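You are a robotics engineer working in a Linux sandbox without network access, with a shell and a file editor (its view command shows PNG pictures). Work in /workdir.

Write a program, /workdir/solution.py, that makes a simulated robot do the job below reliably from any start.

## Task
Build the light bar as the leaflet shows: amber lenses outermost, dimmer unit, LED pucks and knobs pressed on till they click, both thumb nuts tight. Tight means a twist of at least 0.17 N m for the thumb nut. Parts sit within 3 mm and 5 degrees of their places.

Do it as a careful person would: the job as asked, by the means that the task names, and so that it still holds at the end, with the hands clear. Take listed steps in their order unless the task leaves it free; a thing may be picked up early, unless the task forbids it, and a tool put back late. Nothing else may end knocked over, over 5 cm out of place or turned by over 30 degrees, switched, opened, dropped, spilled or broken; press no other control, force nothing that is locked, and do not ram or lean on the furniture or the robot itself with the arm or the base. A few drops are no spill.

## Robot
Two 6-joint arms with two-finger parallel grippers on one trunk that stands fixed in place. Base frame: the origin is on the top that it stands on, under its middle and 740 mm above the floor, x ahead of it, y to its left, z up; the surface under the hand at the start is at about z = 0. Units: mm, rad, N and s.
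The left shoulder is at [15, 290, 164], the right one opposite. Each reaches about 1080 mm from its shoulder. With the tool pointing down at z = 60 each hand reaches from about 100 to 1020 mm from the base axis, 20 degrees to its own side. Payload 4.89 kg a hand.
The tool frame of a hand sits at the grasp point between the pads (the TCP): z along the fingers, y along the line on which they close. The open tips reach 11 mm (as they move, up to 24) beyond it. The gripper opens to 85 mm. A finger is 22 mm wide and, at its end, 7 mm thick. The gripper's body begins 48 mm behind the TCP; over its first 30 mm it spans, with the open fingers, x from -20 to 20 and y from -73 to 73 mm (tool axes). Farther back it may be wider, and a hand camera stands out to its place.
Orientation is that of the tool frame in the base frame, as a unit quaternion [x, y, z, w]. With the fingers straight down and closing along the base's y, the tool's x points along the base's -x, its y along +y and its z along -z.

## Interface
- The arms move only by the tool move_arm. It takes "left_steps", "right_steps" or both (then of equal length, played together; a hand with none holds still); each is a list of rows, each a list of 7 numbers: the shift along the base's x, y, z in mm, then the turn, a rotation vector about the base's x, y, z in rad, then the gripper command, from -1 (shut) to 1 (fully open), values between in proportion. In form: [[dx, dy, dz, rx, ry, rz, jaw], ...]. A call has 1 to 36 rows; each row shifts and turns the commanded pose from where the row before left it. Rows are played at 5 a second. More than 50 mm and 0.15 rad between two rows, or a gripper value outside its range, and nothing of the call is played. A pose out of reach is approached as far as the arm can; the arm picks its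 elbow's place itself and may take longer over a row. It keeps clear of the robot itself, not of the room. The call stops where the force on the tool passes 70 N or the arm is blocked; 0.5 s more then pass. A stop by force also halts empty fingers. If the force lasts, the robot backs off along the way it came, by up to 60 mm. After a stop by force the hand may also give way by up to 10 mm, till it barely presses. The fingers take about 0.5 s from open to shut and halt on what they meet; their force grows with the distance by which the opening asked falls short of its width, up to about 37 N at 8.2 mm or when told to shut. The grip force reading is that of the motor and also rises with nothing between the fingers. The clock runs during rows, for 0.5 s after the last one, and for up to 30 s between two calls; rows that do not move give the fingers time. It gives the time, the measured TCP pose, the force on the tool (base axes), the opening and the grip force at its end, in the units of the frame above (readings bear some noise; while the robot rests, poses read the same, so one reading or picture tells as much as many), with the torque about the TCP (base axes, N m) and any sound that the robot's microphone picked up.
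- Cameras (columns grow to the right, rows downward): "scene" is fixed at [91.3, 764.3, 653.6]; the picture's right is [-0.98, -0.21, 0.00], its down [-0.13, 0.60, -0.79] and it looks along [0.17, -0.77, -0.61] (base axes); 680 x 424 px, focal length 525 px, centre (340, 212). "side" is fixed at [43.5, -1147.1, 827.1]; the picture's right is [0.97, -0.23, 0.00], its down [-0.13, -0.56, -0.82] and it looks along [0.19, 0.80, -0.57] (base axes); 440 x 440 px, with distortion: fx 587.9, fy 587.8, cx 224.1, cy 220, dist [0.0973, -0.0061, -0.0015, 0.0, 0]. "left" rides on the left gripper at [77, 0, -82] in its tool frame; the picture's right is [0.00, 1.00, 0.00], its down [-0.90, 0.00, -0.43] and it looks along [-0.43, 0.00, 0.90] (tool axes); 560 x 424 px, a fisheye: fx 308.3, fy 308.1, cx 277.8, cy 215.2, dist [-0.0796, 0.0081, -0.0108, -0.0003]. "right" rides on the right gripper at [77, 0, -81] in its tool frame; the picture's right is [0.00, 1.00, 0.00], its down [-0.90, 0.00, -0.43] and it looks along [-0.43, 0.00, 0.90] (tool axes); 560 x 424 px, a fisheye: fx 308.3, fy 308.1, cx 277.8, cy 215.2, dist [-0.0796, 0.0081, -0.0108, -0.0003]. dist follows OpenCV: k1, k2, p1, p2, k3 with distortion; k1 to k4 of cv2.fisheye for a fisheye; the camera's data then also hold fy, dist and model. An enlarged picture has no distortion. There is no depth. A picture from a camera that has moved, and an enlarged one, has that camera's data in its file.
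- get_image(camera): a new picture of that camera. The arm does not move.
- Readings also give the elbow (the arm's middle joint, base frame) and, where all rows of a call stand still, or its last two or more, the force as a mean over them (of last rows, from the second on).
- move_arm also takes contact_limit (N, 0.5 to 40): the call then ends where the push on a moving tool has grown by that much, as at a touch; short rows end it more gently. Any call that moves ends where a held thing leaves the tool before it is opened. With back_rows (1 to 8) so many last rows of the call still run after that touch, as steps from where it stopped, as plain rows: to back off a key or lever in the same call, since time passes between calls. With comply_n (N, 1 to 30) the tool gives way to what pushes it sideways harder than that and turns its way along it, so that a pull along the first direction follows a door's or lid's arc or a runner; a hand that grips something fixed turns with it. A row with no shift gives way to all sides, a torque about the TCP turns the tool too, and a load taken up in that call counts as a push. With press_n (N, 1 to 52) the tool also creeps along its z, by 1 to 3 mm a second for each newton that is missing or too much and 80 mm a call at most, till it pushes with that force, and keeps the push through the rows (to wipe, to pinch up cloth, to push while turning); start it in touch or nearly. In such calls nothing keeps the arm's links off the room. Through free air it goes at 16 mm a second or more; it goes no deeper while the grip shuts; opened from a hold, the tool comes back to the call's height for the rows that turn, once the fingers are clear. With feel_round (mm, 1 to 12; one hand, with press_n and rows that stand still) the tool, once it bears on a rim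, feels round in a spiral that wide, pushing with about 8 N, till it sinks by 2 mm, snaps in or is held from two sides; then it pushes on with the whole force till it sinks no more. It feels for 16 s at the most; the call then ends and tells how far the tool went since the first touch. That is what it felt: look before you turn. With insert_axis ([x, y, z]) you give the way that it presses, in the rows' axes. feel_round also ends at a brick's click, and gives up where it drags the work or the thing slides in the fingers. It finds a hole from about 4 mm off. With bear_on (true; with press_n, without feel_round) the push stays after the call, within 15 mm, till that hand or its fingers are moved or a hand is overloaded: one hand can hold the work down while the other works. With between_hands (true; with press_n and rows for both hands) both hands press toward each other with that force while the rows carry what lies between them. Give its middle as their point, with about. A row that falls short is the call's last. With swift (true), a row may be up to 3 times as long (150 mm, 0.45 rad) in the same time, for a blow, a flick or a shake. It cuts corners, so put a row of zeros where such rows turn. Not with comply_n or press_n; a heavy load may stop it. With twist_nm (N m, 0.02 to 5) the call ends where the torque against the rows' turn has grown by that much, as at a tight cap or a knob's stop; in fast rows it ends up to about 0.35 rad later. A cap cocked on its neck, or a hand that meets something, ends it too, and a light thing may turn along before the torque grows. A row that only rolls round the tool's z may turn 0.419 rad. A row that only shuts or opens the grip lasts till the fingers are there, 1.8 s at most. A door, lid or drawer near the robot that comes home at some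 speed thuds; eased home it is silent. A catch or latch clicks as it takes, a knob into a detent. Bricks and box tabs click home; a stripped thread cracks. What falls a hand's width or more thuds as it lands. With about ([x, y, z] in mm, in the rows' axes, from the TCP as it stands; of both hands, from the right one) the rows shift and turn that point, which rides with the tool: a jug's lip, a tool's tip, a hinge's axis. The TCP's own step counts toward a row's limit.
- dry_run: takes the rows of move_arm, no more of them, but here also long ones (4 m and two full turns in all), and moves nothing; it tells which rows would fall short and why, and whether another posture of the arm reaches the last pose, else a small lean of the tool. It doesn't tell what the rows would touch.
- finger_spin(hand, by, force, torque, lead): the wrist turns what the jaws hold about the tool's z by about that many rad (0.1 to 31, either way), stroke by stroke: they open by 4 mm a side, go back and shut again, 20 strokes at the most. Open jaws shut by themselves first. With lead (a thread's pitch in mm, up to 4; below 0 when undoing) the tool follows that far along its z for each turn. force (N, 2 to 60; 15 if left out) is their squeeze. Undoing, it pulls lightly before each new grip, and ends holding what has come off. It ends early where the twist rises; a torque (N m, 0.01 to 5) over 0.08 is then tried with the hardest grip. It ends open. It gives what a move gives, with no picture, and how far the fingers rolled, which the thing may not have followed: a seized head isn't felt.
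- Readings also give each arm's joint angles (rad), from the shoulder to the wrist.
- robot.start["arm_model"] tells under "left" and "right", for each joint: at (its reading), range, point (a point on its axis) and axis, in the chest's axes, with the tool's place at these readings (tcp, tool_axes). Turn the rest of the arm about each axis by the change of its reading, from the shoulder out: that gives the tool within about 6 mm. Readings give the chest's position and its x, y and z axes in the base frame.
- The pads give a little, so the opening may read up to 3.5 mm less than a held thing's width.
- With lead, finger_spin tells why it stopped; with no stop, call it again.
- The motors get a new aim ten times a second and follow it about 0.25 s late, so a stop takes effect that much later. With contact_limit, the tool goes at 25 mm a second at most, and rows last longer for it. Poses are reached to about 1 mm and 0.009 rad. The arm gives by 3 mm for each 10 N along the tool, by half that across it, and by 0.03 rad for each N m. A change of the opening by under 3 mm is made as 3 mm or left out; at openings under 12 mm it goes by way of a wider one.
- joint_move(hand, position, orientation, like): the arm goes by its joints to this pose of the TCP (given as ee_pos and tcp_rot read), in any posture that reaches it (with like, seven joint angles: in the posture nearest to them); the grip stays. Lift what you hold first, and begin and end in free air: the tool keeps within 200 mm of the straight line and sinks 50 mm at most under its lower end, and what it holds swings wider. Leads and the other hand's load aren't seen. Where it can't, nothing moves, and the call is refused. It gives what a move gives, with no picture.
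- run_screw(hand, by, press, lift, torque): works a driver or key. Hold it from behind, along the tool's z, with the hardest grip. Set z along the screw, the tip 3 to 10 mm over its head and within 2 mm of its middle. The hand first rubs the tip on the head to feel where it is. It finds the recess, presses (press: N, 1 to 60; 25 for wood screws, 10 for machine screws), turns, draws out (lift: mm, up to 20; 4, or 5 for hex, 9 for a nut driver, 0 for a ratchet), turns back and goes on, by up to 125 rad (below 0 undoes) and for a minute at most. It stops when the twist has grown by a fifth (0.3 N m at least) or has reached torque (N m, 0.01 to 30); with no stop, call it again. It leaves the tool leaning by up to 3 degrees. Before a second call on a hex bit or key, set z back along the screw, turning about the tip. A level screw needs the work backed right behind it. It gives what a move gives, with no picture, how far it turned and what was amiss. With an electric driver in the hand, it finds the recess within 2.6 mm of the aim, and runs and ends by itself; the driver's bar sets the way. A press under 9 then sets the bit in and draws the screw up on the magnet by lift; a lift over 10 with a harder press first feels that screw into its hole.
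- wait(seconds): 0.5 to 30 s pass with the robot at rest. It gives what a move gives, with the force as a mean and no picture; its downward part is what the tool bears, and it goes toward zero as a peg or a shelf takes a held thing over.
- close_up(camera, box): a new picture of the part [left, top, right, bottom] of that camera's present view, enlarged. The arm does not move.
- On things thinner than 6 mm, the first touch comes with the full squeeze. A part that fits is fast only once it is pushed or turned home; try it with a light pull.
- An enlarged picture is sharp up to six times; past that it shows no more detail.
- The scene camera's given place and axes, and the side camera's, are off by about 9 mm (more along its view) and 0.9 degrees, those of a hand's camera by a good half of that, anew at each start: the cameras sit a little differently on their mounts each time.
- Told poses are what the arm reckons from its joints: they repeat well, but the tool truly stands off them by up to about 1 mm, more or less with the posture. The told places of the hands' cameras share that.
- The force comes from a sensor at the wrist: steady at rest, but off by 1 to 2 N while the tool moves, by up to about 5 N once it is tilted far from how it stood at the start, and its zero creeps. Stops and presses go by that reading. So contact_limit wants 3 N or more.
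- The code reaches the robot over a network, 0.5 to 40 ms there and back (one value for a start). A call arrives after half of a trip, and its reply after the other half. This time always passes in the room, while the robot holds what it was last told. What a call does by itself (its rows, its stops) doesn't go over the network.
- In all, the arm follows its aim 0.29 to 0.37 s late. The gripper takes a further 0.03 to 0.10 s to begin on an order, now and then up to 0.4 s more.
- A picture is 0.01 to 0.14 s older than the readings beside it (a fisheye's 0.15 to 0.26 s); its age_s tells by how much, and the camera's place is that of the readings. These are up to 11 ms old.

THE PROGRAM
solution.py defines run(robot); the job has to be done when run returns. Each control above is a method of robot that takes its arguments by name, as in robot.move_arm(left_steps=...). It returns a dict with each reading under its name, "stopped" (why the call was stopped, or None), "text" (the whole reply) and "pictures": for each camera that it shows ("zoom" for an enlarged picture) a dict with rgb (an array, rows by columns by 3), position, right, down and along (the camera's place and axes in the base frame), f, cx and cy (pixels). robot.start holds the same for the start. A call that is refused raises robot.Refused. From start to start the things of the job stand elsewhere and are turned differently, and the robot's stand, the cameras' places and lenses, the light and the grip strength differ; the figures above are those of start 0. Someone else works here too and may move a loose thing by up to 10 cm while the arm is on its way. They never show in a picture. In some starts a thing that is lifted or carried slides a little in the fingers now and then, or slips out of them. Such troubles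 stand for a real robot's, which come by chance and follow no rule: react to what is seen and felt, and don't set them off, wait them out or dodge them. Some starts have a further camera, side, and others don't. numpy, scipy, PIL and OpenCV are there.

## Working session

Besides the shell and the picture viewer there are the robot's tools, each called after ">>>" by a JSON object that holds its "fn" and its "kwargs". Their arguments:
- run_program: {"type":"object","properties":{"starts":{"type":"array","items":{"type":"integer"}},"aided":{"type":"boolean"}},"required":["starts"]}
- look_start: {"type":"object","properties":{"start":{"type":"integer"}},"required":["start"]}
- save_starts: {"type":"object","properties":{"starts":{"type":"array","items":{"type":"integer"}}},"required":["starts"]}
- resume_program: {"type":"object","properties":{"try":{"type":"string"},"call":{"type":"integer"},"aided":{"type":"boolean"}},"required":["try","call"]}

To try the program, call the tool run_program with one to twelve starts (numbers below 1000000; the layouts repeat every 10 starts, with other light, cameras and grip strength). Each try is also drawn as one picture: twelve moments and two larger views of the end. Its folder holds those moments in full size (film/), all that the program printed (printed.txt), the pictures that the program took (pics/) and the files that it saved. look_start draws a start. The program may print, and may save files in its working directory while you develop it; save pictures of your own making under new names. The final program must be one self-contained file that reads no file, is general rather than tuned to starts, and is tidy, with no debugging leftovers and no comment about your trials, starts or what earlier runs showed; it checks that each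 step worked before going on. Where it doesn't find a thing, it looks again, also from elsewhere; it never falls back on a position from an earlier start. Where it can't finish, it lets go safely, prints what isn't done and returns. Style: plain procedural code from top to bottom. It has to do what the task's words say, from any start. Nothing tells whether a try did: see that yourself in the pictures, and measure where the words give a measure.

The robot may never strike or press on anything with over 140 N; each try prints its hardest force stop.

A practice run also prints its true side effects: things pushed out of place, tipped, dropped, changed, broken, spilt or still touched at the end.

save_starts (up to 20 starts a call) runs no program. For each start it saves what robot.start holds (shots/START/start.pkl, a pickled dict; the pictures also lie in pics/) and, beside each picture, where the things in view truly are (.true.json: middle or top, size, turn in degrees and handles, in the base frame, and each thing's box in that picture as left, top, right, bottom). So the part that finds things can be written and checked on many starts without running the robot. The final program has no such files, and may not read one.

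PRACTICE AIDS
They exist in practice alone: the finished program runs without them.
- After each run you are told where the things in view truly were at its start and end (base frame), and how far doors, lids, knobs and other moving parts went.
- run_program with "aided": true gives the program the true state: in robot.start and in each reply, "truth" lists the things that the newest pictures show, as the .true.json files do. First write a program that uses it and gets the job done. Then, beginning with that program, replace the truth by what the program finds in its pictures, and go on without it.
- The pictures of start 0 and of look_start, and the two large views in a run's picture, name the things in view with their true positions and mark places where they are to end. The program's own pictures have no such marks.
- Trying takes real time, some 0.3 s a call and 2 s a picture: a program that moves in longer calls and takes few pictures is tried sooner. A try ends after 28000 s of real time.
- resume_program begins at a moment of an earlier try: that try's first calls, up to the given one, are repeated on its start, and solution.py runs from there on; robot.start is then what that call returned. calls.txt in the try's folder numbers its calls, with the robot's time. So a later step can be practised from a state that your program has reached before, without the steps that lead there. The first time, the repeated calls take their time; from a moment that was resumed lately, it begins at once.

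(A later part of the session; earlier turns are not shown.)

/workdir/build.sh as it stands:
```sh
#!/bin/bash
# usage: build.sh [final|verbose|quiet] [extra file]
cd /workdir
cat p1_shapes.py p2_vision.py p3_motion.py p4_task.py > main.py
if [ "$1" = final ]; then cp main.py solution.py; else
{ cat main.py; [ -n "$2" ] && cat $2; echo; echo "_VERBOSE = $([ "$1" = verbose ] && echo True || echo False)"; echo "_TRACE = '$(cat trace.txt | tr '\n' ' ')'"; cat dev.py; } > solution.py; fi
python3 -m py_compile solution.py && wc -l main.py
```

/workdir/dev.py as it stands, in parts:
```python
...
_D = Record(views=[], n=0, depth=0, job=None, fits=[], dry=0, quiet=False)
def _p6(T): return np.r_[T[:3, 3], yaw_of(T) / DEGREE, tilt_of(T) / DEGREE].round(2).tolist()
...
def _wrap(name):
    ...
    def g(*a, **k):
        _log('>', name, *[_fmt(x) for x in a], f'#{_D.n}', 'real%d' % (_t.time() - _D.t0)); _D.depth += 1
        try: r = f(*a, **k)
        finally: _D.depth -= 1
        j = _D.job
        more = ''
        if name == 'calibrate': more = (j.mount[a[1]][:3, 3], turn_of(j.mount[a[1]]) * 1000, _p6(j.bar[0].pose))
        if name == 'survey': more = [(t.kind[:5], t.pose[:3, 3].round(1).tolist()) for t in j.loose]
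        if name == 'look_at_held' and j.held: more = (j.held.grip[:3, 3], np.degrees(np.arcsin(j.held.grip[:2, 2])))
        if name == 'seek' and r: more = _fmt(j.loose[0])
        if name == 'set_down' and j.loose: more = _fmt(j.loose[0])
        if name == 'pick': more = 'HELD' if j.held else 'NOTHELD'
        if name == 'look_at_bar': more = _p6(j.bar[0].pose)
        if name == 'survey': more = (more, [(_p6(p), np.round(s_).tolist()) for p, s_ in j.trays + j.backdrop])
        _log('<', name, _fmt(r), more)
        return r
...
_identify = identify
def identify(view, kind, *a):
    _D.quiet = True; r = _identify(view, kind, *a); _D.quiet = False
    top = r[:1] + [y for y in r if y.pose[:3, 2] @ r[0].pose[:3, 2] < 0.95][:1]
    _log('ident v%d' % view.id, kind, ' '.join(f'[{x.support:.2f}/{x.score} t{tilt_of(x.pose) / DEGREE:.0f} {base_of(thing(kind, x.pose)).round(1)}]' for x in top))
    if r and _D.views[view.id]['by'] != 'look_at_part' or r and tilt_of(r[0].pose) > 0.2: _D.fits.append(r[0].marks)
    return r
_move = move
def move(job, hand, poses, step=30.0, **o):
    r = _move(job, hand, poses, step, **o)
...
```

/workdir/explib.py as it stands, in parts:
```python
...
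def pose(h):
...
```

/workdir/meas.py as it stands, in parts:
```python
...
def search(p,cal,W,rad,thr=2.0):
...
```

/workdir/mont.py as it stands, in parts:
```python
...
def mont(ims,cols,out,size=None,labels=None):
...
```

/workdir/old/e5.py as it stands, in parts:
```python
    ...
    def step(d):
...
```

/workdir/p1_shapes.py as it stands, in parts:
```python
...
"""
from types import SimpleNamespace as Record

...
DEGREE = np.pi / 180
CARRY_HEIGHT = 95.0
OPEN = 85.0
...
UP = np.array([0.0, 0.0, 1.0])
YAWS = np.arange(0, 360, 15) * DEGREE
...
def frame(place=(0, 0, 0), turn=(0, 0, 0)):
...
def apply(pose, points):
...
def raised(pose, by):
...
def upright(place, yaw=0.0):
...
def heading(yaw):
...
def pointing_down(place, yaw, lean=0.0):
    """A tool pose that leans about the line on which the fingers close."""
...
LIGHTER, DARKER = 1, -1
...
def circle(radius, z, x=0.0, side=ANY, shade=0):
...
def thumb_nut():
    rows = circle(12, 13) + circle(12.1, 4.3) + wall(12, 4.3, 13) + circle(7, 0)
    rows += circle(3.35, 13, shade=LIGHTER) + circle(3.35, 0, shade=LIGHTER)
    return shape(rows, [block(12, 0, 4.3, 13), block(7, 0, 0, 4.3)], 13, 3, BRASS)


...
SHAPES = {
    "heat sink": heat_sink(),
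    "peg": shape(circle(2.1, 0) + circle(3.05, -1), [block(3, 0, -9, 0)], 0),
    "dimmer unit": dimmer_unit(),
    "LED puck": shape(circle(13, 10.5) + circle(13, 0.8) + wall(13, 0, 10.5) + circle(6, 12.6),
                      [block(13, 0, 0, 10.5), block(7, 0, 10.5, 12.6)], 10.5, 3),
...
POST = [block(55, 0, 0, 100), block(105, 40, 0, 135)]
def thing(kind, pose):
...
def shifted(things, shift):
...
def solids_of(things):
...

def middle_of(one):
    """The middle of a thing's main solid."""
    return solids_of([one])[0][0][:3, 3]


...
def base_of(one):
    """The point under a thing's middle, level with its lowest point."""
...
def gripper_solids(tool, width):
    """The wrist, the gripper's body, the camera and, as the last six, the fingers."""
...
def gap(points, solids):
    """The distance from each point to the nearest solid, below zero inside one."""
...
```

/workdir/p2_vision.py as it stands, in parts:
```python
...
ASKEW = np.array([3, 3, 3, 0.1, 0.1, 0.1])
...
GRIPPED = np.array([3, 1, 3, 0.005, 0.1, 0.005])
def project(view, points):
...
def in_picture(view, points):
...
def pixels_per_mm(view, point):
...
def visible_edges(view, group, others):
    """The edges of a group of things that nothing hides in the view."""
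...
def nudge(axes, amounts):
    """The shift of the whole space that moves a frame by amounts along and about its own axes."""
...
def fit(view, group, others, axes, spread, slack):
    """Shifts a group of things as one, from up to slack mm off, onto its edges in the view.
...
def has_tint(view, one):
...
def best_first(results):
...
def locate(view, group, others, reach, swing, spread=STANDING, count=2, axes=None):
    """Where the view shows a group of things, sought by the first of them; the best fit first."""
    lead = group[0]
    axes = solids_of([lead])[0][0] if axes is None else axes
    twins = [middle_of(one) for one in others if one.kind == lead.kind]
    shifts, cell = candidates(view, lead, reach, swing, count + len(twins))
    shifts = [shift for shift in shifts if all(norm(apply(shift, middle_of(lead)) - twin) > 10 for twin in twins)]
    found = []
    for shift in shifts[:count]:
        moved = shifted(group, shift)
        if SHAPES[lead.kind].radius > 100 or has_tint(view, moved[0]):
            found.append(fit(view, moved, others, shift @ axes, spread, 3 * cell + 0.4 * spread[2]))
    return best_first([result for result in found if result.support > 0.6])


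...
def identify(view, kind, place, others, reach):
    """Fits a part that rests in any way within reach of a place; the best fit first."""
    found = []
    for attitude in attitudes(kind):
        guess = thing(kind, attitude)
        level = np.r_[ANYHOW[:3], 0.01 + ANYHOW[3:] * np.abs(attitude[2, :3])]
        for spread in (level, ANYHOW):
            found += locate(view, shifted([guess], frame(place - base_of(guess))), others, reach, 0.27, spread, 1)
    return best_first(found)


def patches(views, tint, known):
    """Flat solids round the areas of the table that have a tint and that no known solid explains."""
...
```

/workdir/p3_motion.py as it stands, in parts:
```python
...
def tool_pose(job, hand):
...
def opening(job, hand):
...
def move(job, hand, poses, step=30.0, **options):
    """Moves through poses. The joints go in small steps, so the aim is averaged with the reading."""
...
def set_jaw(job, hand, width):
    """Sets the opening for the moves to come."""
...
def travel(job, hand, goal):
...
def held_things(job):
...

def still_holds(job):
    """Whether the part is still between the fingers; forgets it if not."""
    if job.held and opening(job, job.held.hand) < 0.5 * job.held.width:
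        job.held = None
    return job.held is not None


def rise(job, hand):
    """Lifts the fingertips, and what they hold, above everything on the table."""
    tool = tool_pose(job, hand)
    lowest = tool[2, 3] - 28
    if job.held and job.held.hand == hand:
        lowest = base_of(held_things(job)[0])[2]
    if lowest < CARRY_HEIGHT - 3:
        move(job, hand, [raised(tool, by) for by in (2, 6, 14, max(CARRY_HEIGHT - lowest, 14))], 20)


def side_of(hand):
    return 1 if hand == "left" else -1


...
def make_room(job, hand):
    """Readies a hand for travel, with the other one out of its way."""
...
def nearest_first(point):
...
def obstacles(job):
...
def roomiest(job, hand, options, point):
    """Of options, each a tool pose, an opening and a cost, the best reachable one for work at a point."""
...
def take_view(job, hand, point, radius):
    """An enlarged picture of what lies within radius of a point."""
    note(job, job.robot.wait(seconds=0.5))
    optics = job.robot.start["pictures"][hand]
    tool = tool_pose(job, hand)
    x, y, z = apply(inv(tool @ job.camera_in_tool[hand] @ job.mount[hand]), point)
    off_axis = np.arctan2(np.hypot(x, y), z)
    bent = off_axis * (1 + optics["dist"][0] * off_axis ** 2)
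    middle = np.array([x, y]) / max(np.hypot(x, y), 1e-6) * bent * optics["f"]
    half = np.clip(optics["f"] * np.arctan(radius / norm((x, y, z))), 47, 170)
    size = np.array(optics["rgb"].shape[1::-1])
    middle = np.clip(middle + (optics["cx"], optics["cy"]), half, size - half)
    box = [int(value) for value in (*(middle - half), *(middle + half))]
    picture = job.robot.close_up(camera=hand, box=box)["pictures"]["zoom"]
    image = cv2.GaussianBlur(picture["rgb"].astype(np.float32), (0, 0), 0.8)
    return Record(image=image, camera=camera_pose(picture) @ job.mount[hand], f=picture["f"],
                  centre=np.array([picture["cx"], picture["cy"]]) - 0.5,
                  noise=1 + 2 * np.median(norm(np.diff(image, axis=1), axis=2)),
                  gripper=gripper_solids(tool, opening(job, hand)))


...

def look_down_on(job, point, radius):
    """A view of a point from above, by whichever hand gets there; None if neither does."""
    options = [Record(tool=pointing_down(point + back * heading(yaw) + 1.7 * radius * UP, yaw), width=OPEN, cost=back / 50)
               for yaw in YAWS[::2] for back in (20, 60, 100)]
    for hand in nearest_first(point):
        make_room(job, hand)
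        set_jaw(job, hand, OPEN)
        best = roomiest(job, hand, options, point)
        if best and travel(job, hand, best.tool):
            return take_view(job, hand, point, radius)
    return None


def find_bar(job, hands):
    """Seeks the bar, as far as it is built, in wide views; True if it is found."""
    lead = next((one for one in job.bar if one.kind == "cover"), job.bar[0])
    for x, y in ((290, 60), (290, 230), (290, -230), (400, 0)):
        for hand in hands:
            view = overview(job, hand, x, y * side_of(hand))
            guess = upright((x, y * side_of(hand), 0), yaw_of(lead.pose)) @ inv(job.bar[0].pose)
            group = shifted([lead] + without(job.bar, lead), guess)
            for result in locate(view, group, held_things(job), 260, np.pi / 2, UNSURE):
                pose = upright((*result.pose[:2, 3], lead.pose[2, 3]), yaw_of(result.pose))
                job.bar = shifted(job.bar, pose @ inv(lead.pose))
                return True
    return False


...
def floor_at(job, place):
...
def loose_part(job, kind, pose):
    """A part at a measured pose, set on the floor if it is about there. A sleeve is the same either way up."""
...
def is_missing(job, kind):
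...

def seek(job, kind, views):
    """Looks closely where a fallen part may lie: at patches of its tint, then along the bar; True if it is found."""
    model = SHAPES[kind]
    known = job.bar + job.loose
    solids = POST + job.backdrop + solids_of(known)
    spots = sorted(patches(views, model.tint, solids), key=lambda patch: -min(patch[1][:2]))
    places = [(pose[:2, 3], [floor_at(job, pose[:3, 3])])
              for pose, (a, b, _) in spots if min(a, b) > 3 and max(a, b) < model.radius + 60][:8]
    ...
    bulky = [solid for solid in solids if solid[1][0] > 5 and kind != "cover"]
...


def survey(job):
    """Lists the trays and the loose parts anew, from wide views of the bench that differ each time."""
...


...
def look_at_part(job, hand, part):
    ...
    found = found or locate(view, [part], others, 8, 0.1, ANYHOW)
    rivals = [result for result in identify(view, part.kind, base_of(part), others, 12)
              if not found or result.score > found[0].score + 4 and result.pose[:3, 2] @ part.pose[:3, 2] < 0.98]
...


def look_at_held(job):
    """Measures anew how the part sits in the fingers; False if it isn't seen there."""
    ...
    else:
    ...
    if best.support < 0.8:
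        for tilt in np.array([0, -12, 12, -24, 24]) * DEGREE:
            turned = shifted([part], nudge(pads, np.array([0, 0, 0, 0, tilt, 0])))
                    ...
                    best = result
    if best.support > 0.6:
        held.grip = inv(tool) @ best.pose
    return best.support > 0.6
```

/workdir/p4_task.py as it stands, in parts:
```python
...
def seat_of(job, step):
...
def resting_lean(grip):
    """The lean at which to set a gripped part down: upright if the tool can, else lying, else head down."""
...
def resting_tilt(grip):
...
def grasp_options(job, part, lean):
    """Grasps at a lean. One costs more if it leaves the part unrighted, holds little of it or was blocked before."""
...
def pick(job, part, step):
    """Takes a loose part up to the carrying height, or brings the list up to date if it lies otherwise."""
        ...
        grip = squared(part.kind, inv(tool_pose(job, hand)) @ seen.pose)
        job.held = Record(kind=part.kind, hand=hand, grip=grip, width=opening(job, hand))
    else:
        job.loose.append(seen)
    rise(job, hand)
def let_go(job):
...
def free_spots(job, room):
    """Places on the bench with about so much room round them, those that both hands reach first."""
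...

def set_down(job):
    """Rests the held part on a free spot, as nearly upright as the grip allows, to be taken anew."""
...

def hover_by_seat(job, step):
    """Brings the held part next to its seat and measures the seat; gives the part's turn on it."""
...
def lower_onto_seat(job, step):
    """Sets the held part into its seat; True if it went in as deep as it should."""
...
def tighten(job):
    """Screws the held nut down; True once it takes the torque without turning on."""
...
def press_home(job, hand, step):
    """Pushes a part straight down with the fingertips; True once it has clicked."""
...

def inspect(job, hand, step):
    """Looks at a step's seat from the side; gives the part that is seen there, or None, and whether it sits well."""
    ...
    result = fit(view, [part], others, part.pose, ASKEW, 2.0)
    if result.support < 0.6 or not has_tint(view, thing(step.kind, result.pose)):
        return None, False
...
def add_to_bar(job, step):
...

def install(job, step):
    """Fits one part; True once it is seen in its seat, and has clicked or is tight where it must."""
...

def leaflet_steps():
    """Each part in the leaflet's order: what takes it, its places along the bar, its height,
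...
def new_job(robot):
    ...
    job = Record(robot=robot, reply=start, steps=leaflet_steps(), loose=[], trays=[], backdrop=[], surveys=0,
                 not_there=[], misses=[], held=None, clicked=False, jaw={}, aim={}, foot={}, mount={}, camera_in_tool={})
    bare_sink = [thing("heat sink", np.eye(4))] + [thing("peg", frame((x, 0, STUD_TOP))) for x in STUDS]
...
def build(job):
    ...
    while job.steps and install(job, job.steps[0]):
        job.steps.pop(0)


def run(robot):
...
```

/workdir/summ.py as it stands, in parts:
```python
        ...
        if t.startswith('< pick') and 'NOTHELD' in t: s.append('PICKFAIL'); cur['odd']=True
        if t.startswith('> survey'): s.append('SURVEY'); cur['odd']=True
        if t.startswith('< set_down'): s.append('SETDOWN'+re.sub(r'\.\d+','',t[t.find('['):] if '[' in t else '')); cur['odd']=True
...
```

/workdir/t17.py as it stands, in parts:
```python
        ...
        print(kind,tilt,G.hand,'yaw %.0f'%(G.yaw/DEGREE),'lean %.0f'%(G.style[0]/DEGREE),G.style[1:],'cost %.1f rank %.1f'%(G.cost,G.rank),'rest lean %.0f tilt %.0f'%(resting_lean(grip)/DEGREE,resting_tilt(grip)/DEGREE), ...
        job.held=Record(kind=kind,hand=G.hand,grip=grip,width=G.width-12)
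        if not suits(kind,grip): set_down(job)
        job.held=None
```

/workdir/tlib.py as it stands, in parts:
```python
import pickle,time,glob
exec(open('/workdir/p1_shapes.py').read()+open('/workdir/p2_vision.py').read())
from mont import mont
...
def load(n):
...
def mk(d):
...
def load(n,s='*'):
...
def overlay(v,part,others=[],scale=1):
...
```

View /workdir/v/a.png

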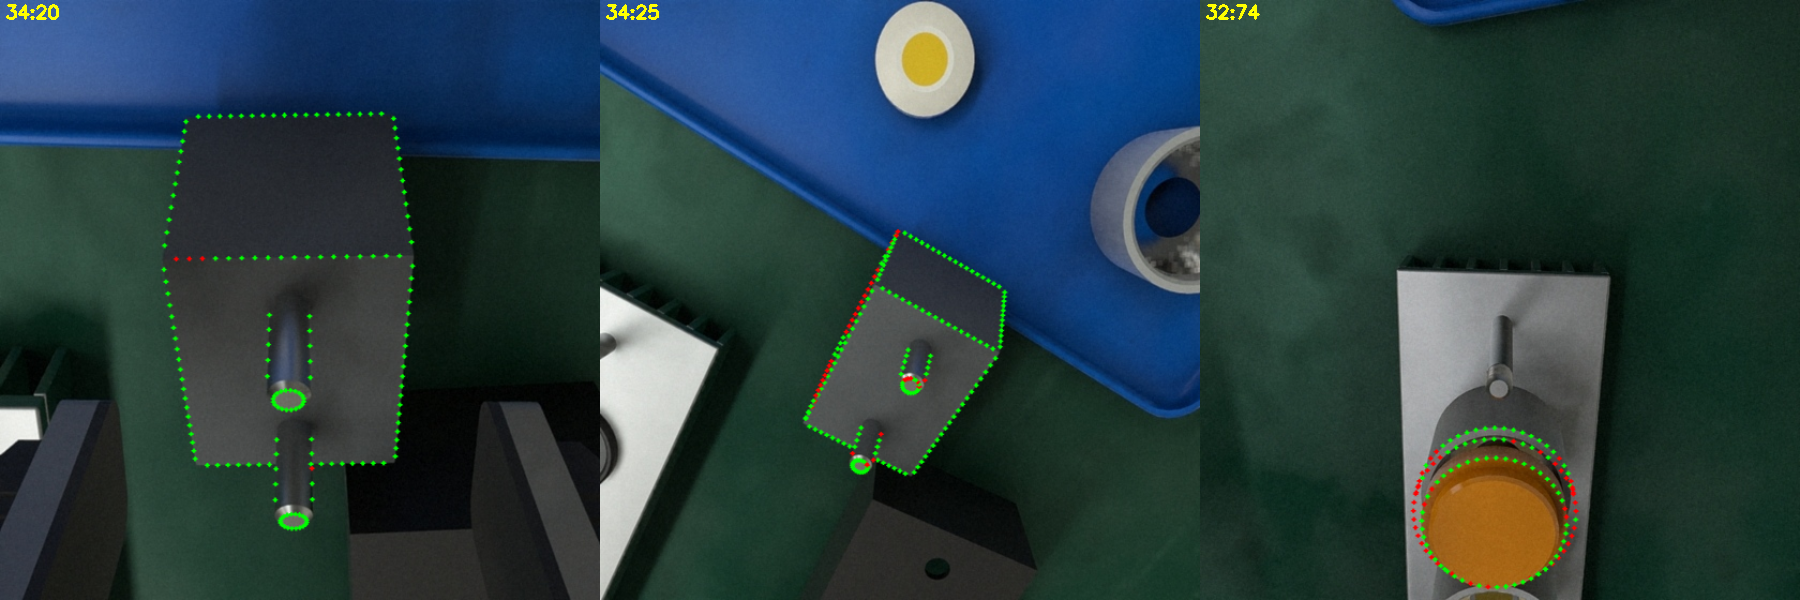

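```bash
cd /workdir && python3 - <<'E'
import glob,re
for d in sorted(glob.glob('runs/018*')):
    L=open(d+'/log.txt').read().split('\n')
    for i,l in enumerate(L):
        if l.strip().startswith('> look_at_part'):
            j=next(k for k in range(i,len(L)) if L[k].strip().startswith('< look_at_part'))
            if 'None' in L[j]: continue
            t0=float(re.search(r'([-\d.]+)\] #',l)[1]); t1=float(re.search(r'([-\d.]+)\]',L[j])[1])
            if abs(t0-t1)>20: print(d[-2:],l.strip()[15:45],t0,t1,[re.search(r'sup (\S+)',x)[1] for x in L[i:j] if 'sup' in x],L[j-1].strip()[:110])
E
python3 t12.py $(ls -d runs/017* | sed 's/.*start//' | tr '\n' ',' | sed 's/,$//') 2>&1 | cut -c1-150
```

```text
30  left thumb nut[364.98, 15.05, 0.0 179.18 ['0.72/87', '0.20/86'] ident v136 thumb nut [0.78/64 t179 [366.1  12.4  -0.1]] [0.71/37 t1 [366.1  12.5  -3.9]]
30  left knob[385.04, 27.1, 0.0,  0.0 175.56 ['0.72/74', '0.22/74'] ident v197 knob [0.90/46 t176 [386.2  29.4   0.8]] [0.73/34 t6 [385.6  30.1   2.6]]
31  left LED puck[202.2, 175.44,  3.29 153.05 ['0.33/95', '0.23/97', '0.23/95', '0.25/97'] ident v36 LED puck [0.77/35 t153 [199.3 181.8  37.9]] [0.83/28 t138 [199.3 182.5  38.9]]
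33  right thumb nut[387.44, -161. 0.0 178.74 ['0.62/86', '0.11/87'] ident v126 thumb nut [0.66/36 t179 [ 388.7 -158.7   -0.1]] [0.65/26 t2 [ 388.7 -158.8   -4. ]]
35  left LED puck[271.04, 77.48,  179.13 12.75 ['0.70/64', '0.25/65'] ident v59 LED puck [0.86/45 t176 [271.2  68.8  46.5]] [0.69/37 t13 [271.7  69.2  45.9]]
35  left LED puck[271.12, 77.23,  0.69 155.71 ['0.36/96', '0.23/96', '0.40/96', '0.21/96'] ident v67 LED puck [0.81/41 t156 [268.4  85.   39.8]]
35  left LED puck[267.21, 86.78,  155.71 1.02 ['0.55/66', '0.22/59'] ident v68 LED puck [0.90/72 t1 [271.8  74.1  24.6]] [0.74/32 t167 [269.4  75.7  34.5]]
38  right LED puck[151.39, -16.04 157.62 179.99 ['0.62/48', '0.76/42'] ident v37 LED puck [0.88/36 t180 [153.4 -19.5  19.6]] [0.71/26 t151 [148.9 -19.7  27.3]]
38  right LED puck[153.39, -19.47 179.99 154.9 ['0.48/48', '0.52/48'] ident v38 LED puck [0.71/28 t155 [158.9 -17.9  21.3]] [0.70/27 t171 [156.9 -18.2  18.3]]
20 36 reflector tilt 0 z 21.0 [0.99/182 t0 [0. 1. 0.]] [0.73/84 t180 [0. 1. 1.]] 13.2s
20 37 amber len tilt 0 z 13.0 [0.93/71 t0 [-0. -0.  1.]] [0.68/48 t180 [-0. -0.  1.]] 8.1s
20 38 reflector tilt 0 z 56.0  12.8s
20 39 opal lens tilt 0 z 9.0 [0.92/69 t0 [ 1. -0.  1.]] [0.82/51 t27 [ 0. -0. -1.]] 8.6s
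20 40 reflector tilt 90 z 24.0 [0.95/96 t90 [0. 0. 0.]] 12.8s
20 41 opal lens tilt 21 z 18.0 [0.93/90 t21 [1. 1. 0.]] 8.0s
20 42 reflector tilt 0 z 21.0  12.0s
20 43 amber len tilt 180 z 13.0 [0.92/111 t180 [ 1. -0. -1.]] [0.94/72 t0 [ 1. -0. -1.]] 7.0s
20 44 spacer sl tilt 90 z 7.0 [0.95/67 t90 [ 1.  1. -0.]] 6.3s
20 45 spacer sl tilt 90 z 7.0 [0.74/48 t90 [ 1. -0. -0.]] 6.6s
20 46 dimmer un tilt 0 z 32.0 [0.92/173 t0 [-0.  0. -9.]] 20.9s
20 47 LED puck  tilt 0 z 6.0 [0.99/94 t0 [-1.  1.  0.]] [0.99/66 t180 [-1.  1.  1.]] 9.4s
20 48 LED puck  tilt 180 z 6.0 [0.97/64 t180 [1. 1. 2.]] [0.69/36 t0 [1. 1. 1.]] 8.8s
20 49 LED puck  tilt 180 z 6.0 [1.00/69 t180 [-0.  0.  2.]] [0.71/41 t0 [-0.  0.  1.]] 6.4s
23 38 reflector tilt 0 z 17.0 [0.93/157 t0 [0. 0. 1.]] [0.70/72 t180 [0. 0. 1.]] 13.8s
23 39 amber len tilt 180 z 13.0 [0.94/112 t180 [ 0. -1. -0.]] [0.89/67 t0 [ 0. -1. -0.]] 11.3s
23 40 reflector tilt 91 z 58.0  15.3s
23 41 opal lens tilt 0 z 13.0 [0.94/73 t0 [ 0. -1.  1.]] [0.78/46 t21 [-0. -1.  2.]] 14.8s
23 42 reflector tilt 90 z 24.0 [0.94/70 t90 [ 1. -1.  1.]] 23.7s
23 43 opal lens tilt 180 z 13.0 [0.89/102 t180 [-0. -1. -1.]] [0.89/65 t0 [-0. -1. -1.]] 8.9s
23 44 reflector tilt 0 z 21.0  15.9s
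23 45 amber len tilt 177 z 9.0 [0.89/103 t177 [ 0. -1. -1.]] [0.91/68 t3 [ 0. -1. -1.]] 11.6s
23 46 spacer sl tilt 0 z 25.0 [0.98/92 t0 [ 0. -1.  1.]] [0.98/92 t180 [ 0. -1.  1.]] 13.3s
23 47 spacer sl tilt 90 z 10.0 [0.82/63 t93 [-0. -2.  3.]] 11.4s
23 48 dimmer un tilt 14 z 37.0 [0.77/96 t14 [-0. -2. -8.]] [0.63/45 t95 [ -0.  -4. -12.]] 26.4s
23 49 LED puck  tilt 0 z 10.0 [0.99/95 t0 [-0.  1.  0.]] [0.99/67 t180 [-0.  1.  1.]] 5.6s
23 50 LED puck  tilt 26 z 32.0  6.3s
23 51 LED puck  tilt 0 z 10.0 [0.99/94 t0 [ 0. -0.  0.]] [1.00/68 t180 [ 0. -0.  1.]] 8.2s
27 36 reflector tilt 90 z 23.0 [0.78/60 t90 [1. 1. 1.]] 14.6s
27 37 amber len tilt 180 z 9.0 [0.83/86 t180 [ 0. -0. -0.]] [0.95/75 t0 [ 0. -1. -0.]] 9.2s
27 38 reflector tilt 90 z 23.0 [0.99/104 t90 [0. 0. 1.]] 18.5s
27 39 opal lens tilt 0 z 9.0 [0.95/75 t0 [ 1. -0.  1.]] [0.68/48 t180 [ 1. -0.  1.]] 7.5s
27 40 reflector tilt 0 z 21.0 [0.97/171 t0 [1. 1. 0.]] [0.74/85 t180 [1. 1. 0.]] 11.2s
27 41 opal lens tilt 0 z 13.0 [0.96/77 t0 [0. 0. 2.]] [0.67/46 t180 [0. 0. 2.]] 6.4s
27 42 reflector tilt 106 z 28.0  16.4s
27 43 amber len tilt 180 z 9.0 [0.86/96 t180 [-0. -0. -0.]] [0.96/77 t0 [-0. -0. -0.]] 9.5s
27 44 spacer sl tilt 102 z 15.0 [0.73/46 t83 [ 1. -1.  2.]] 8.9s
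27 45 dimmer un tilt 0 z 32.0 [0.98/198 t0 [-0.  0. -9.]] [0.66/57 t91 [ -1.  -2. -14.]] 28.9s
27 46 LED puck  tilt 0 z 10.0 [0.99/95 t0 [1. 1. 0.]] [1.00/69 t180 [0. 1. 1.]] 7.4s
27 47 LED puck  tilt 0 z 10.0 [0.93/82 t0 [ 0.  1. -0.]] [0.90/54 t180 [0. 1. 0.]] 5.8s
27 48 LED puck  tilt 0 z 10.0 [0.99/94 t0 [ 0.  0. -0.]] [0.97/64 t180 [0. 0. 1.]] 5.6s
```

```bash
cd /workdir && python3 - <<'E'
from tlib import *
ims=[];lab=[]
for st,i in (('20',38),('20',42),('23',40),('23',44),('23',50),('27',42)):
    V,F=load(17,st); ims.append(cv2.imdecode(V[i]['png'],1)); lab.append(f'{st}:{i}')
V,F=load(18,'33'); v=mk(V[126]); r=identify(v,'thumb nut',np.array([388.7,-158.7,0]),[],12); ims.append(overlay(v,thing('thumb nut',r[0].pose))[140:420,140:420]); lab.append('%.2f'%r[0].support)
V,F=load(18,'30'); v=mk(V[136]); r=identify(v,'thumb nut',np.array([366,12,0]),[],12); ims.append(overlay(v,thing('thumb nut',r[0].pose))[140:420,140:420]); lab.append('%.2f'%r[0].support)
mont(ims,4,'v/a.png',400,lab)
E
```

```text
(no output)
```

View /workdir/v/a.png

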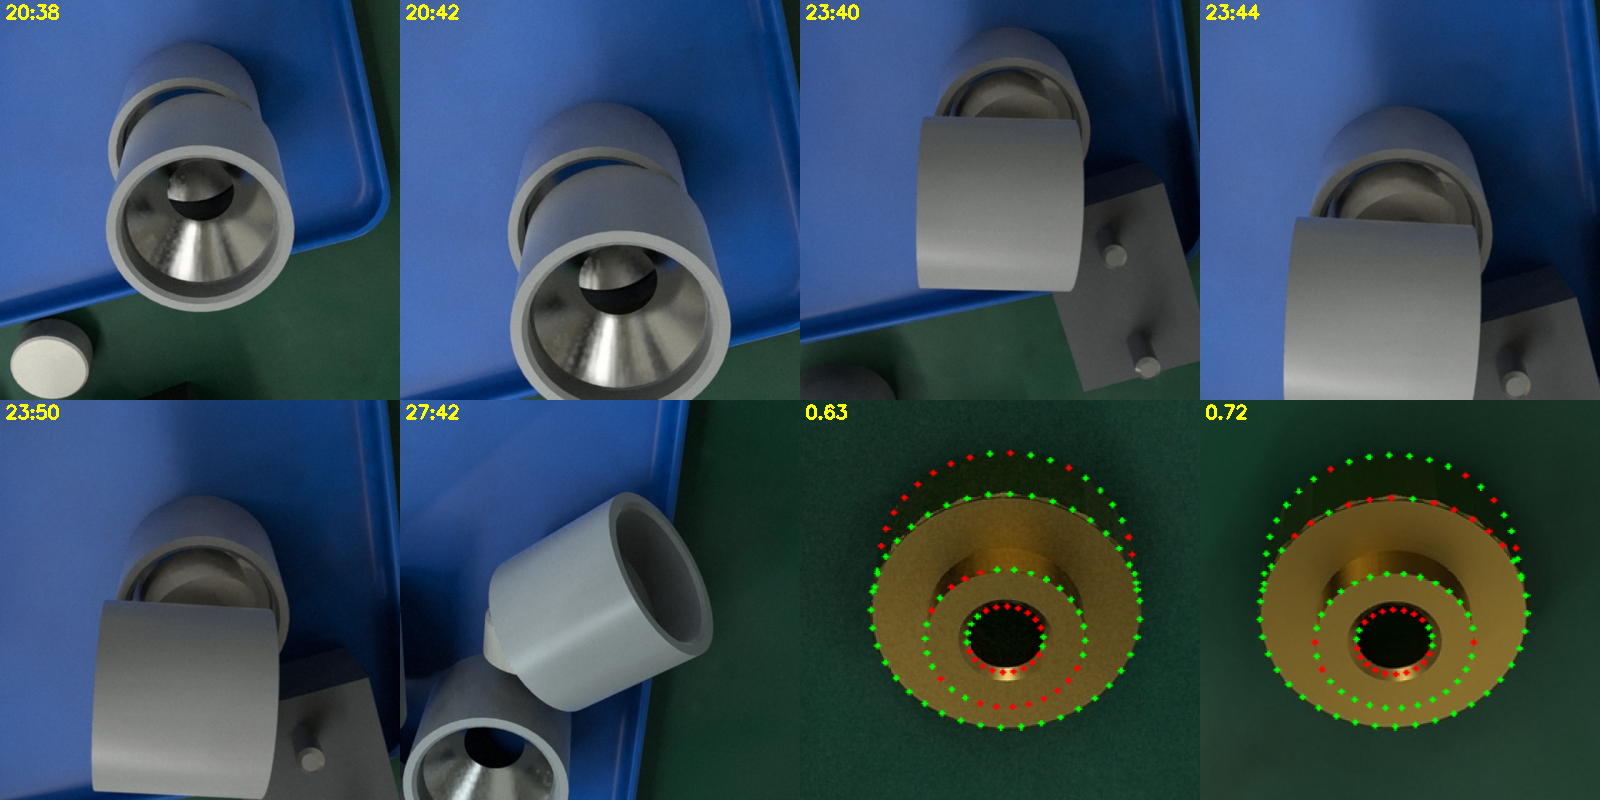

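```bash
cd /workdir && python3 - <<'E'
s=open('p1_shapes.py').read()
s=s.replace("rows += circle(3.35, 13, shade=LIGHTER) + circle(3.35, 0, shade=LIGHTER)","rows += circle(3.35, 13, shade=LIGHTER) + circle(4.1, 0) + circle(3.2, 0.9, shade=LIGHTER)")
s=s.replace('''def middle_of(one):
    """The middle of a thing's main solid."""
    return solids_of([one])[0][0][:3, 3]
''','''def centre_of(one):
    """The frame in the middle of a thing's main solid."""
    return solids_of([one])[0][0]


def middle_of(one):
    return centre_of(one)[:3, 3]
''')
open('p1_shapes.py','w').write(s)

s=open('p2_vision.py').read()
s=s.replace("axes = solids_of([lead])[0][0] if axes is None else axes","axes = centre_of(lead) if axes is None else axes")
s=s.replace("others, reach, 0.27, spread, 1)","others, reach, 0.27, spread, 1 + (reach > 30))")
open('p2_vision.py','w').write(s)

s=open('p3_motion.py').read()
a=s.index('def still_holds(job):'); b=s.index('def side_of(hand):')
s=s[:a]+'''def still_holds(job):
    """Whether the part is still between the fingers; if not, notes where it was lost."""
    if job.held and opening(job, job.held.hand) < 0.5 * job.held.width:
        job.lost_at.insert(0, middle_of(held_things(job)[0])[:2])
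        job.held = None
    return job.held is not None


def rise(job, hand):
    """Lifts the fingertips, and what they hold, above everything on the table."""
    for _ in range(3):
        tool = tool_pose(job, hand)
        lowest = tool[2, 3] - 28
        if still_holds(job) and job.held.hand == hand:
            lowest = base_of(held_things(job)[0])[2]
        if lowest < CARRY_HEIGHT - 3:
            move(job, hand, [raised(tool, by) for by in (2, 6, 14, max(CARRY_HEIGHT - lowest, 14))], 20)


'''+s[b:]

a=s.index('def look_down_on('); b=s.index('def find_bar(')
s=s[:a]+'''def look_down_on(job, point, radius, unlike=None):
    """A view of a point from above, and from another side than an earlier view; None if no hand gets there."""
    for hand in nearest_first(point):
        options = []
        for yaw in YAWS[::2]:
            for back in (20, 60, 100):
                tool = pointing_down(point + back * heading(yaw) + 1.7 * radius * UP, yaw)
                apart = norm((tool @ job.camera_in_tool[hand] - unlike.camera)[:2, 3]) if unlike else 0
                options.append(Record(tool=tool, width=OPEN, cost=back / 50 - min(apart, 90) / 20))
        make_room(job, hand)
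        set_jaw(job, hand, OPEN)
        best = roomiest(job, hand, options, point)
        if best and travel(job, hand, best.tool):
            return take_view(job, hand, point, radius)
    return None


'''+s[b:]
s=s.replace("""                  gripper=gripper_solids(tool, opening(job, hand)))""","""                  hand=hand, gripper=gripper_solids(tool, opening(job, hand)))""")

a=s.index('def seek('); b=s.index('def survey(')
s=s[:a]+'''def sightings(job, kind, place):
    """Parts of a kind, on the floor or on other things near a place, that two views agree on."""
    known = job.bar + job.loose
    bulky = [one for one in known if SHAPES[one.kind].radius > 10]
    levels = {25 * round((one.pose[2, 3] + SHAPES[one.kind].face) / 25) for one in bulky
              if gap(np.array([[*place, middle_of(one)[2]]]), solids_of([one]))[0] < 30}
    points = [np.array([*place, level]) for level in levels - {0} | {floor_at(job, place)}]
    first = look_down_on(job, np.mean(points, axis=0), SHAPES[kind].radius + 55)
    second = first and look_down_on(job, np.mean(points, axis=0), SHAPES[kind].radius + 55, first)
    found = []
    for view, other in ((first, second), (second, first)) if second else ():
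        for result in sum((identify(view, kind, point, known, 45) for point in points), []):
            seen = thing(kind, result.pose)
            check = fit(other, [seen], known, centre_of(seen), ASKEW, 2.5)
            letdowns = sum(norm(middle_of(one) - middle_of(seen)) < 12 for one in job.not_there)
            if check.support > 0.6 and (kind == "cover" or gap(middle_of(seen)[None], solids_of(bulky))[0] > 1):
                found.append(Record(pose=check.pose, score=(result.score + check.score) / (1 + letdowns),
                                    is_sure=min(result.support, check.support) > 0.8 and not letdowns))
    return best_first(found)


def seek(job, kind, views):
    """Looks closely where a fallen part may lie: under its fall, at patches of its tint, along the bar."""
    model = SHAPES[kind]
    spots = patches(views, model.tint, POST + job.backdrop + solids_of(job.bar + job.loose))
    spots = [pose[:2, 3] for pose, (a, b, _) in sorted(spots, key=lambda patch: -min(patch[1][:2]))
             if min(a, b) > 3 and max(a, b) < model.radius + 60]
    along_bar = [apply(job.bar[0].pose, (x, 0, 0))[:2] for x in (28, -28, 84, -84, 140, -140)]
    found = []
    for place in spots[:1] + job.lost_at[:1] + spots[1:8] + along_bar:
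        found = best_first(found + sightings(job, kind, place))
        if found and found[0].is_sure:
            break
    if found:
        job.loose.insert(0, loose_part(job, kind, found[0].pose))
    return bool(found)


'''+s[b:]

old=s[s.index('    rivals = [result for result in identify(view, part.kind'):s.index('def look_at_held(')]
s=s.replace(old,'''    rivals = identify(view, part.kind, base_of(part), others, 12)
    if found:
        rivals = [rival for rival in rivals
                  if rival.score > found[0].score + 4 and rival.pose[:3, 2] @ part.pose[:3, 2] < 0.98]
    found = rivals + found
    return loose_part(job, part.kind, found[0].pose) if found and found[0].support > 0.65 else None


''')
old=s[s.index('        for tilt in np.array([0, -12, 12, -24, 24]) * DEGREE:'):s.index('    if best.support > 0.6:\n        held.grip')]
s=s.replace(old,'''        for drop, tilt in product((0, 4, 8, 12), (0, -12, 12, -24, 24)):
            slid = shifted([part], raised(nudge(pads, np.array([0, 0, 0, 0, tilt * DEGREE, 0])), -drop))
            for result in locate(view, slid, job.bar, 10, 0, GRIPPED, 1, pads):
                if result.score > best.score + 8:
                    best = result
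''')
open('p3_motion.py','w').write(s)

s=open('p1_shapes.py').read()
s=s.replace("from types import SimpleNamespace as Record","from itertools import product\nfrom types import SimpleNamespace as Record")
open('p1_shapes.py','w').write(s)

s=open('p4_task.py').read()
s=s.replace("""        job.held = Record(kind=part.kind, hand=hand, grip=grip, width=opening(job, hand))
""","""        job.held = Record(kind=part.kind, hand=hand, grip=grip, width=opening(job, hand))
        job.clicked = False
""")
a=s.index('def set_down(job):'); b=s.index('def hover_by_seat(')
s=s[:a]+'''def can_be_righted(job, hand, part):
    """Whether a hand can take a lying part so that it may set it down upright."""
    options = [option for lean in (-30, 60) for option in grasp_options(job, part, lean * DEGREE)
               if not any(option.style[1:]) and resting_tilt(inv(option.tool) @ part.pose) < 0.1]
    return roomiest(job, hand, options, base_of(part)) is not None


def plan_set_down(job):
    """A tool pose that rests the held part on a free spot, as nearly upright as the grip allows, or None."""
    held = job.held
    lying = abs(np.cos(resting_tilt(held.grip))) < 0.7
    for choosy in (lying, False):
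        for spot in free_spots(job, 120 if lying else 50)[:240:6]:
            options = []
            for yaw in YAWS:
                tool = pointing_down(spot, yaw, resting_lean(held.grip))
                tool = frame(spot - base_of(thing(held.kind, tool @ held.grip))) @ tool
                part = thing(held.kind, tool @ held.grip)
                outline = apply(part.pose, SHAPES[held.kind].edges[:, :3]) * (1, 1, 0) + 8 * UP
                if gap(outline, obstacles(job)).min() > 10 and (not choosy or can_be_righted(job, held.hand, part)):
                    options.append(Record(tool=tool, width=held.width + 12, cost=0))
            best = roomiest(job, held.hand, options, spot)
            if best:
                return best.tool
    return None


def set_down(job):
    """Puts the held part down, to be taken anew."""
    held = job.held
    hand = held.hand
    rise(job, hand)
    if not still_holds(job):
        return
    look_at_held(job)
    goal = plan_set_down(job)
    if goal is not None and travel(job, hand, raised(goal, CARRY_HEIGHT)):
        if move(job, hand, [raised(goal, 14)], 5, contact_limit=6):
            move(job, hand, [raised(goal, -6)], 1.0, contact_limit=4)
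        if still_holds(job):
            job.loose.insert(0, loose_part(job, held.kind, goal @ held.grip))
            let_go(job)


'''+s[b:]
a=s.index('def install(job, step):'); b=s.index('def leaflet_steps(')
s=s[:a]+'''def fell_into_seat(job, step):
    """Whether a lost part has landed in a free seat of its kind, which then becomes the step's; gives the hand that saw it."""
    for other in job.steps:
        if other.kind == step.kind != "thumb nut":
            view = look_down_on(job, seat_of(job, other)[:3, 3], 70)
            if view and inspect(job, view.hand, other)[1]:
                step.x, other.x = other.x, step.x
                return view.hand
    return None


def bring_to_seat(job, step):
    """One attempt to get a part into a step's seat; gives the hand that is there then, or None."""
    if not still_holds(job):
        if is_missing(job, step.kind):
            hand = job.lost_at and fell_into_seat(job, step)
            if hand:
                return hand
            survey(job)
        for part in [part for part in job.loose if part.kind == step.kind][:1]:
            pick(job, part, step)
    if still_holds(job) and lower_onto_seat(job, step):
        return job.held.hand
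    if still_holds(job):
        set_down(job)
    return None


def install(job, step):
    """Fits one part; True once it is seen in its seat, and has clicked or is tight where it must."""
    for _ in range(12):
        hand = bring_to_seat(job, step)
        if not hand:
            continue
        if job.held:
            tight = step.kind != "thumb nut" or tighten(job)
            let_go(job)
            if not tight:
                return False
        part, sits_well = inspect(job, hand, step)
        if sits_well and (not step.clicks or press_home(job, hand, step)):
            add_to_bar(job, step)
            return True
        if part:
            job.loose.insert(0, part)
    return False


'''+s[b:]
s=s.replace("not_there=[], misses=[], held=None, clicked=False, jaw={}, aim={}, foot={}, mount={}, camera_in_tool={})","not_there=[], misses=[], lost_at=[], held=None, clicked=False,\n                 jaw={}, aim={}, foot={}, mount={}, camera_in_tool={})")
s=s.replace("""        job.steps.pop(0)
""","""        job.steps.pop(0)
        job.lost_at = []
""")
open('p4_task.py','w').write(s)
E
cat > t23.py <<'E'
# inspect's test on empty seats (views taken before a part is placed) and on filled ones
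from tlib import *
import collections,sys,re
steps=[]
exec(re.search(r'def leaflet_steps.*?for x in places\]',open('p4_task.py').read(),re.S)[0]); steps=leaflet_steps()
S=collections.defaultdict(list)
for st in '3','4','7','9','10':
    V,F=load(16,st)
    for i,d in enumerate(V):
        if d['by']!='look_at_bar' or d['held']: continue
        v=mk(d); f=[f for f in F if f[0]==i][-1 if 0 else 0]; bar=[thing(*t) for t in f[1]]
        n=len([b for b in bar if b.kind not in('peg','heat sink')])
        for k,s in enumerate(steps):
            if k<n-1 or (k>=n and s.kind!=steps[min(n,len(steps)-1)].kind) or s.kind=='thumb nut': continue
            filled=k==n-1
            part=bar[-1] if filled else thing(s.kind,bar[0].pose@frame((s.x,0,s.z+(s.rest/2 if s.clicks else 0))))
            others=(bar[:-1] if filled else bar) if s.kind!='cover' else []
            if not in_picture(v,part.pose[None,:3,3])[0]: continue
            r=fit(v,[part],others,part.pose,ASKEW,2.0)
            pts=visible_edges(v,[part],others)[:,:3]
            if len(pts)<16: continue
            stray=norm(project(v,apply(r.shift,pts))-project(v,pts),axis=1).max()/pixels_per_mm(v,part.pose[:3,3])
            S[s.kind,filled].append((r.support,stray,has_tint(v,thing(s.kind,r.pose))))
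for k,x in sorted(S.items()):
    x=np.array(x); ok=(x[:,1]<2)&(x[:,2]>0)
    print(k,len(x),'support',x[:,0].min().round(2),x[:,0].max().round(2),'stray',x[:,1].min().round(2),x[:,1].max().round(2),'max support among well-placed',x[ok,0].max(initial=0).round(2))
E
python3 t23.py
```

```text
('LED puck', False) 25 support 0.3 0.7 stray 0.55 4.81 max support among well-placed 0.69
('LED puck', True) 20 support 0.9 1.0 stray 0.11 0.46 max support among well-placed 1.0
('amber lens', False) 5 support 0.51 0.7 stray 2.29 4.5 max support among well-placed 0.0
('amber lens', True) 10 support 0.67 0.96 stray 0.22 1.24 max support among well-placed 0.96
('cover', False) 5 support 0.33 0.44 stray 3.22 5.56 max support among well-placed 0.0
('cover', True) 5 support 0.85 0.92 stray 0.11 1.16 max support among well-placed 0.92
('dimmer unit', True) 5 support 0.77 0.98 stray 0.28 2.42 max support among well-placed 0.98
('knob', False) 4 support 0.06 0.17 stray 1.24 4.48 max support among well-placed 0.0
('knob', True) 8 support 0.84 0.9 stray 0.32 1.07 max support among well-placed 0.9
('opal lens', False) 7 support 0.51 0.67 stray 1.23 4.63 max support among well-placed 0.55
('opal lens', True) 10 support 0.83 1.0 stray 0.15 0.85 max support among well-placed 1.0
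('reflector cup', False) 29 support 0.14 0.79 stray 1.21 5.0 max support among well-placed 0.42
('reflector cup', True) 20 support 0.84 0.96 stray 0.13 0.82 max support among well-placed 0.96
('spacer sleeve', False) 5 support 0.18 0.3 stray 1.77 4.16 max support among well-placed 0.26
('spacer sleeve', True) 10 support 0.94 1.0 stray 0.12 0.89 max support among well-placed 1.0
```

```bash
cd /workdir && python3 - <<'E'
s=open('p4_task.py').read()
s=s.replace("def inspect(job, hand, step):","def inspect(job, hand, step, least_support):")
s=s.replace("if result.support < 0.6 or not has_tint(view, thing(step.kind, result.pose)):","if result.support < least_support or not has_tint(view, thing(step.kind, result.pose)):")
s=s.replace("inspect(job, view.hand, other)[1]","inspect(job, view.hand, other, 0.78)[1]").replace("part, sits_well = inspect(job, hand, step)","part, sits_well = inspect(job, hand, step, 0.6)")
open('p4_task.py','w').write(s)
s=open('dev.py').read()
s=s.replace("        if name == 'pick':","        if name == 'sightings': r_ = r; more = ' '.join(f'[{x.score:.0f} {x.is_sure} {_p6(x.pose)}]' for x in r[:1] + [y for y in r if norm(y.pose[:3, 2:] - r[0].pose[:3, 2:]) > 4 or y.pose[:3, 2] @ r[0].pose[:3, 2] < .9][:1])\n        if name == 'pick':")
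s=s.replace("    _D.quiet = True; r = _identify(view, kind, *a); _D.quiet = False","    q = _D.quiet; _D.quiet = True; r = _identify(view, kind, *a); _D.quiet = q")
s=s.replace("_move = move\n","_sightings = sightings\ndef sightings(*a):\n    _D.quiet = True; r = _sightings(*a); _D.quiet = False; return r\n_move = move\n")
open('dev.py','w').write(s)
open('trace.txt','a').write(' sightings fell_into_seat\n')
s=open('summ.py').read()
s=s.replace("        if t.startswith('> survey')","        if t.startswith('< fell_into_seat') and 'None' not in t: s.append('INSEAT')\n        if t.startswith('> survey')")
open('summ.py','w').write(s)
E
./build.sh quiet x3.py; sed -i 's/job.held=Record(kind=kind,hand=G.hand,grip=grip,width=G.width-12)/job.held=Record(kind=kind,hand=G.hand,grip=grip,width=G.width-12); t=time.time()/; s/if not suits(kind,grip): set_down(job)/if not suits(kind,grip): set_down(job); print("      %.1fs"%(time.time()-t))/' t17.py; python3 t17.py
```

```text
1450 main.py
LED puck 21 left yaw 80 lean 0 (0, 0) cost 0.9 rank 2.1 rest lean -21 tilt 0 True 0.3s
LED puck 90 left yaw 260 lean -30 (0, 0) cost 0.5 rank 2.5 rest lean 60 tilt 0 False 2.5s
      set down at [394.5 108.9 117.8] yaw 15 lean 60 finger low 1.5
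      0.1s
LED puck 180 left yaw 15 lean 52 (0, 0) cost 7.2 rank 7.3 rest lean -38 tilt 90 False 10.2s
      set down at [407.2 465.  121.9] yaw -0 lean -38 finger low 1.5
      1.6s
knob 21 left yaw 80 lean 0 (0, 0) cost 0.0 rank 1.2 rest lean -21 tilt 0 True 0.2s
knob 90 left yaw 80 lean 60 (0, 0) cost 1.8 rank 2.9 rest lean -30 tilt 0 False 2.2s
      set down at [372.7 117.6 122.7] yaw -60 lean -30 finger low 1.5
      0.2s
knob 180 left yaw 15 lean -30 (0, 0) cost 7.7 rank 7.7 rest lean 60 tilt 90 False 9.9s
      set down at [445.  459.6 118. ] yaw -15 lean 60 finger low 1.5
      1.0s
thumb nut 21 left yaw 80 lean 0 (0, 0) cost 0.0 rank 1.2 rest lean -21 tilt 0 False 0.8s
      set down at [377.3 109.7 122.6] yaw -60 lean -21 finger low 1.5
      0.1s
thumb nut 90 left yaw 260 lean -30 (0, 0) cost 0.5 rank 2.5 rest lean 60 tilt 0 False 1.4s
      set down at [395.5 109.2 117.9] yaw 15 lean 60 finger low 1.5
      0.1s
thumb nut 180 left yaw 15 lean 60 (0, 0) cost 8.5 rank 8.5 rest lean -30 tilt 90 False 4.2s
      set down at [406.  465.  122.6] yaw -0 lean -30 finger low 1.5
      1.0s
opal lens 21 left yaw 80 lean 0 (0, 0) cost 0.3 rank 1.5 rest lean -21 tilt 0 False 0.8s
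      set down at [377.6 109.2 121.5] yaw -60 lean -21 finger low 1.5
      0.1s
opal lens 90 left yaw 80 lean 52 (0, 0) cost 1.2 rank 2.3 rest lean -38 tilt 0 False 1.4s
      set down at [375.3 107.7 121.1] yaw -30 lean -38 finger low 1.5
      0.1s
opal lens 180 left yaw 15 lean -38 (0, 0) cost 7.4 rank 7.4 rest lean 52 tilt 90 False 8.7s
      set down at [443.1 460.1 122.1] yaw -15 lean 52 finger low 4.7
      1.7s
reflector cup 21 left yaw 80 lean 15 (0, 0) cost 0.3 rank 1.4 rest lean -6 tilt 0 True 0.2s
reflector cup 90 left yaw 80 lean 52 (0, 0) cost 0.9 rank 2.1 rest lean -38 tilt 0 False 1.2s
      set down at [375.8 107.4 123. ] yaw -30 lean -38 finger low 3.7
      0.1s
reflector cup 180 left yaw 15 lean -30 (0, 0) cost 6.8 rank 6.8 rest lean 60 tilt 90 False 8.2s
      set down at [438.3 461.4 121.2] yaw -15 lean 60 finger low 5.6
      0.9s
spacer sleeve 21 left yaw 80 lean 0 (0, 0) cost 0.0 rank 1.2 rest lean -21 tilt 0 False 0.7s
      set down at [377.3 109.7 130.5] yaw -60 lean -21 finger low 9.2
      0.1s
spacer sleeve 90 left yaw 80 lean 52 (0, 0) cost 0.9 rank 2.1 rest lean -38 tilt 0 False 1.0s
      set down at [370.8 120.9 128.7] yaw -60 lean -38 finger low 7.9
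      0.1s
spacer sleeve 180 left yaw 15 lean 0 (0, 0) cost 0.0 rank 0.0 rest lean 0 tilt 0 True 0.4s
dimmer unit 21 left yaw 80 lean 22 (0, 0) cost 0.4 rank 1.6 rest lean 1 tilt 0 True 0.2s
dimmer unit 90 left yaw 80 lean 52 (0, 0) cost 0.9 rank 2.1 rest lean -38 tilt 0 False 0.8s
      set down at [375.6 107.6 125.2] yaw -30 lean -38 finger low 5.4
      0.1s
dimmer unit 180 left yaw 350 lean -30 (0, 0) cost 6.8 rank 7.2 rest lean 60 tilt 90 False 1.4s
      set down at [437.  461.8 118.4] yaw -15 lean 60 finger low 3.6
      0.8s
```

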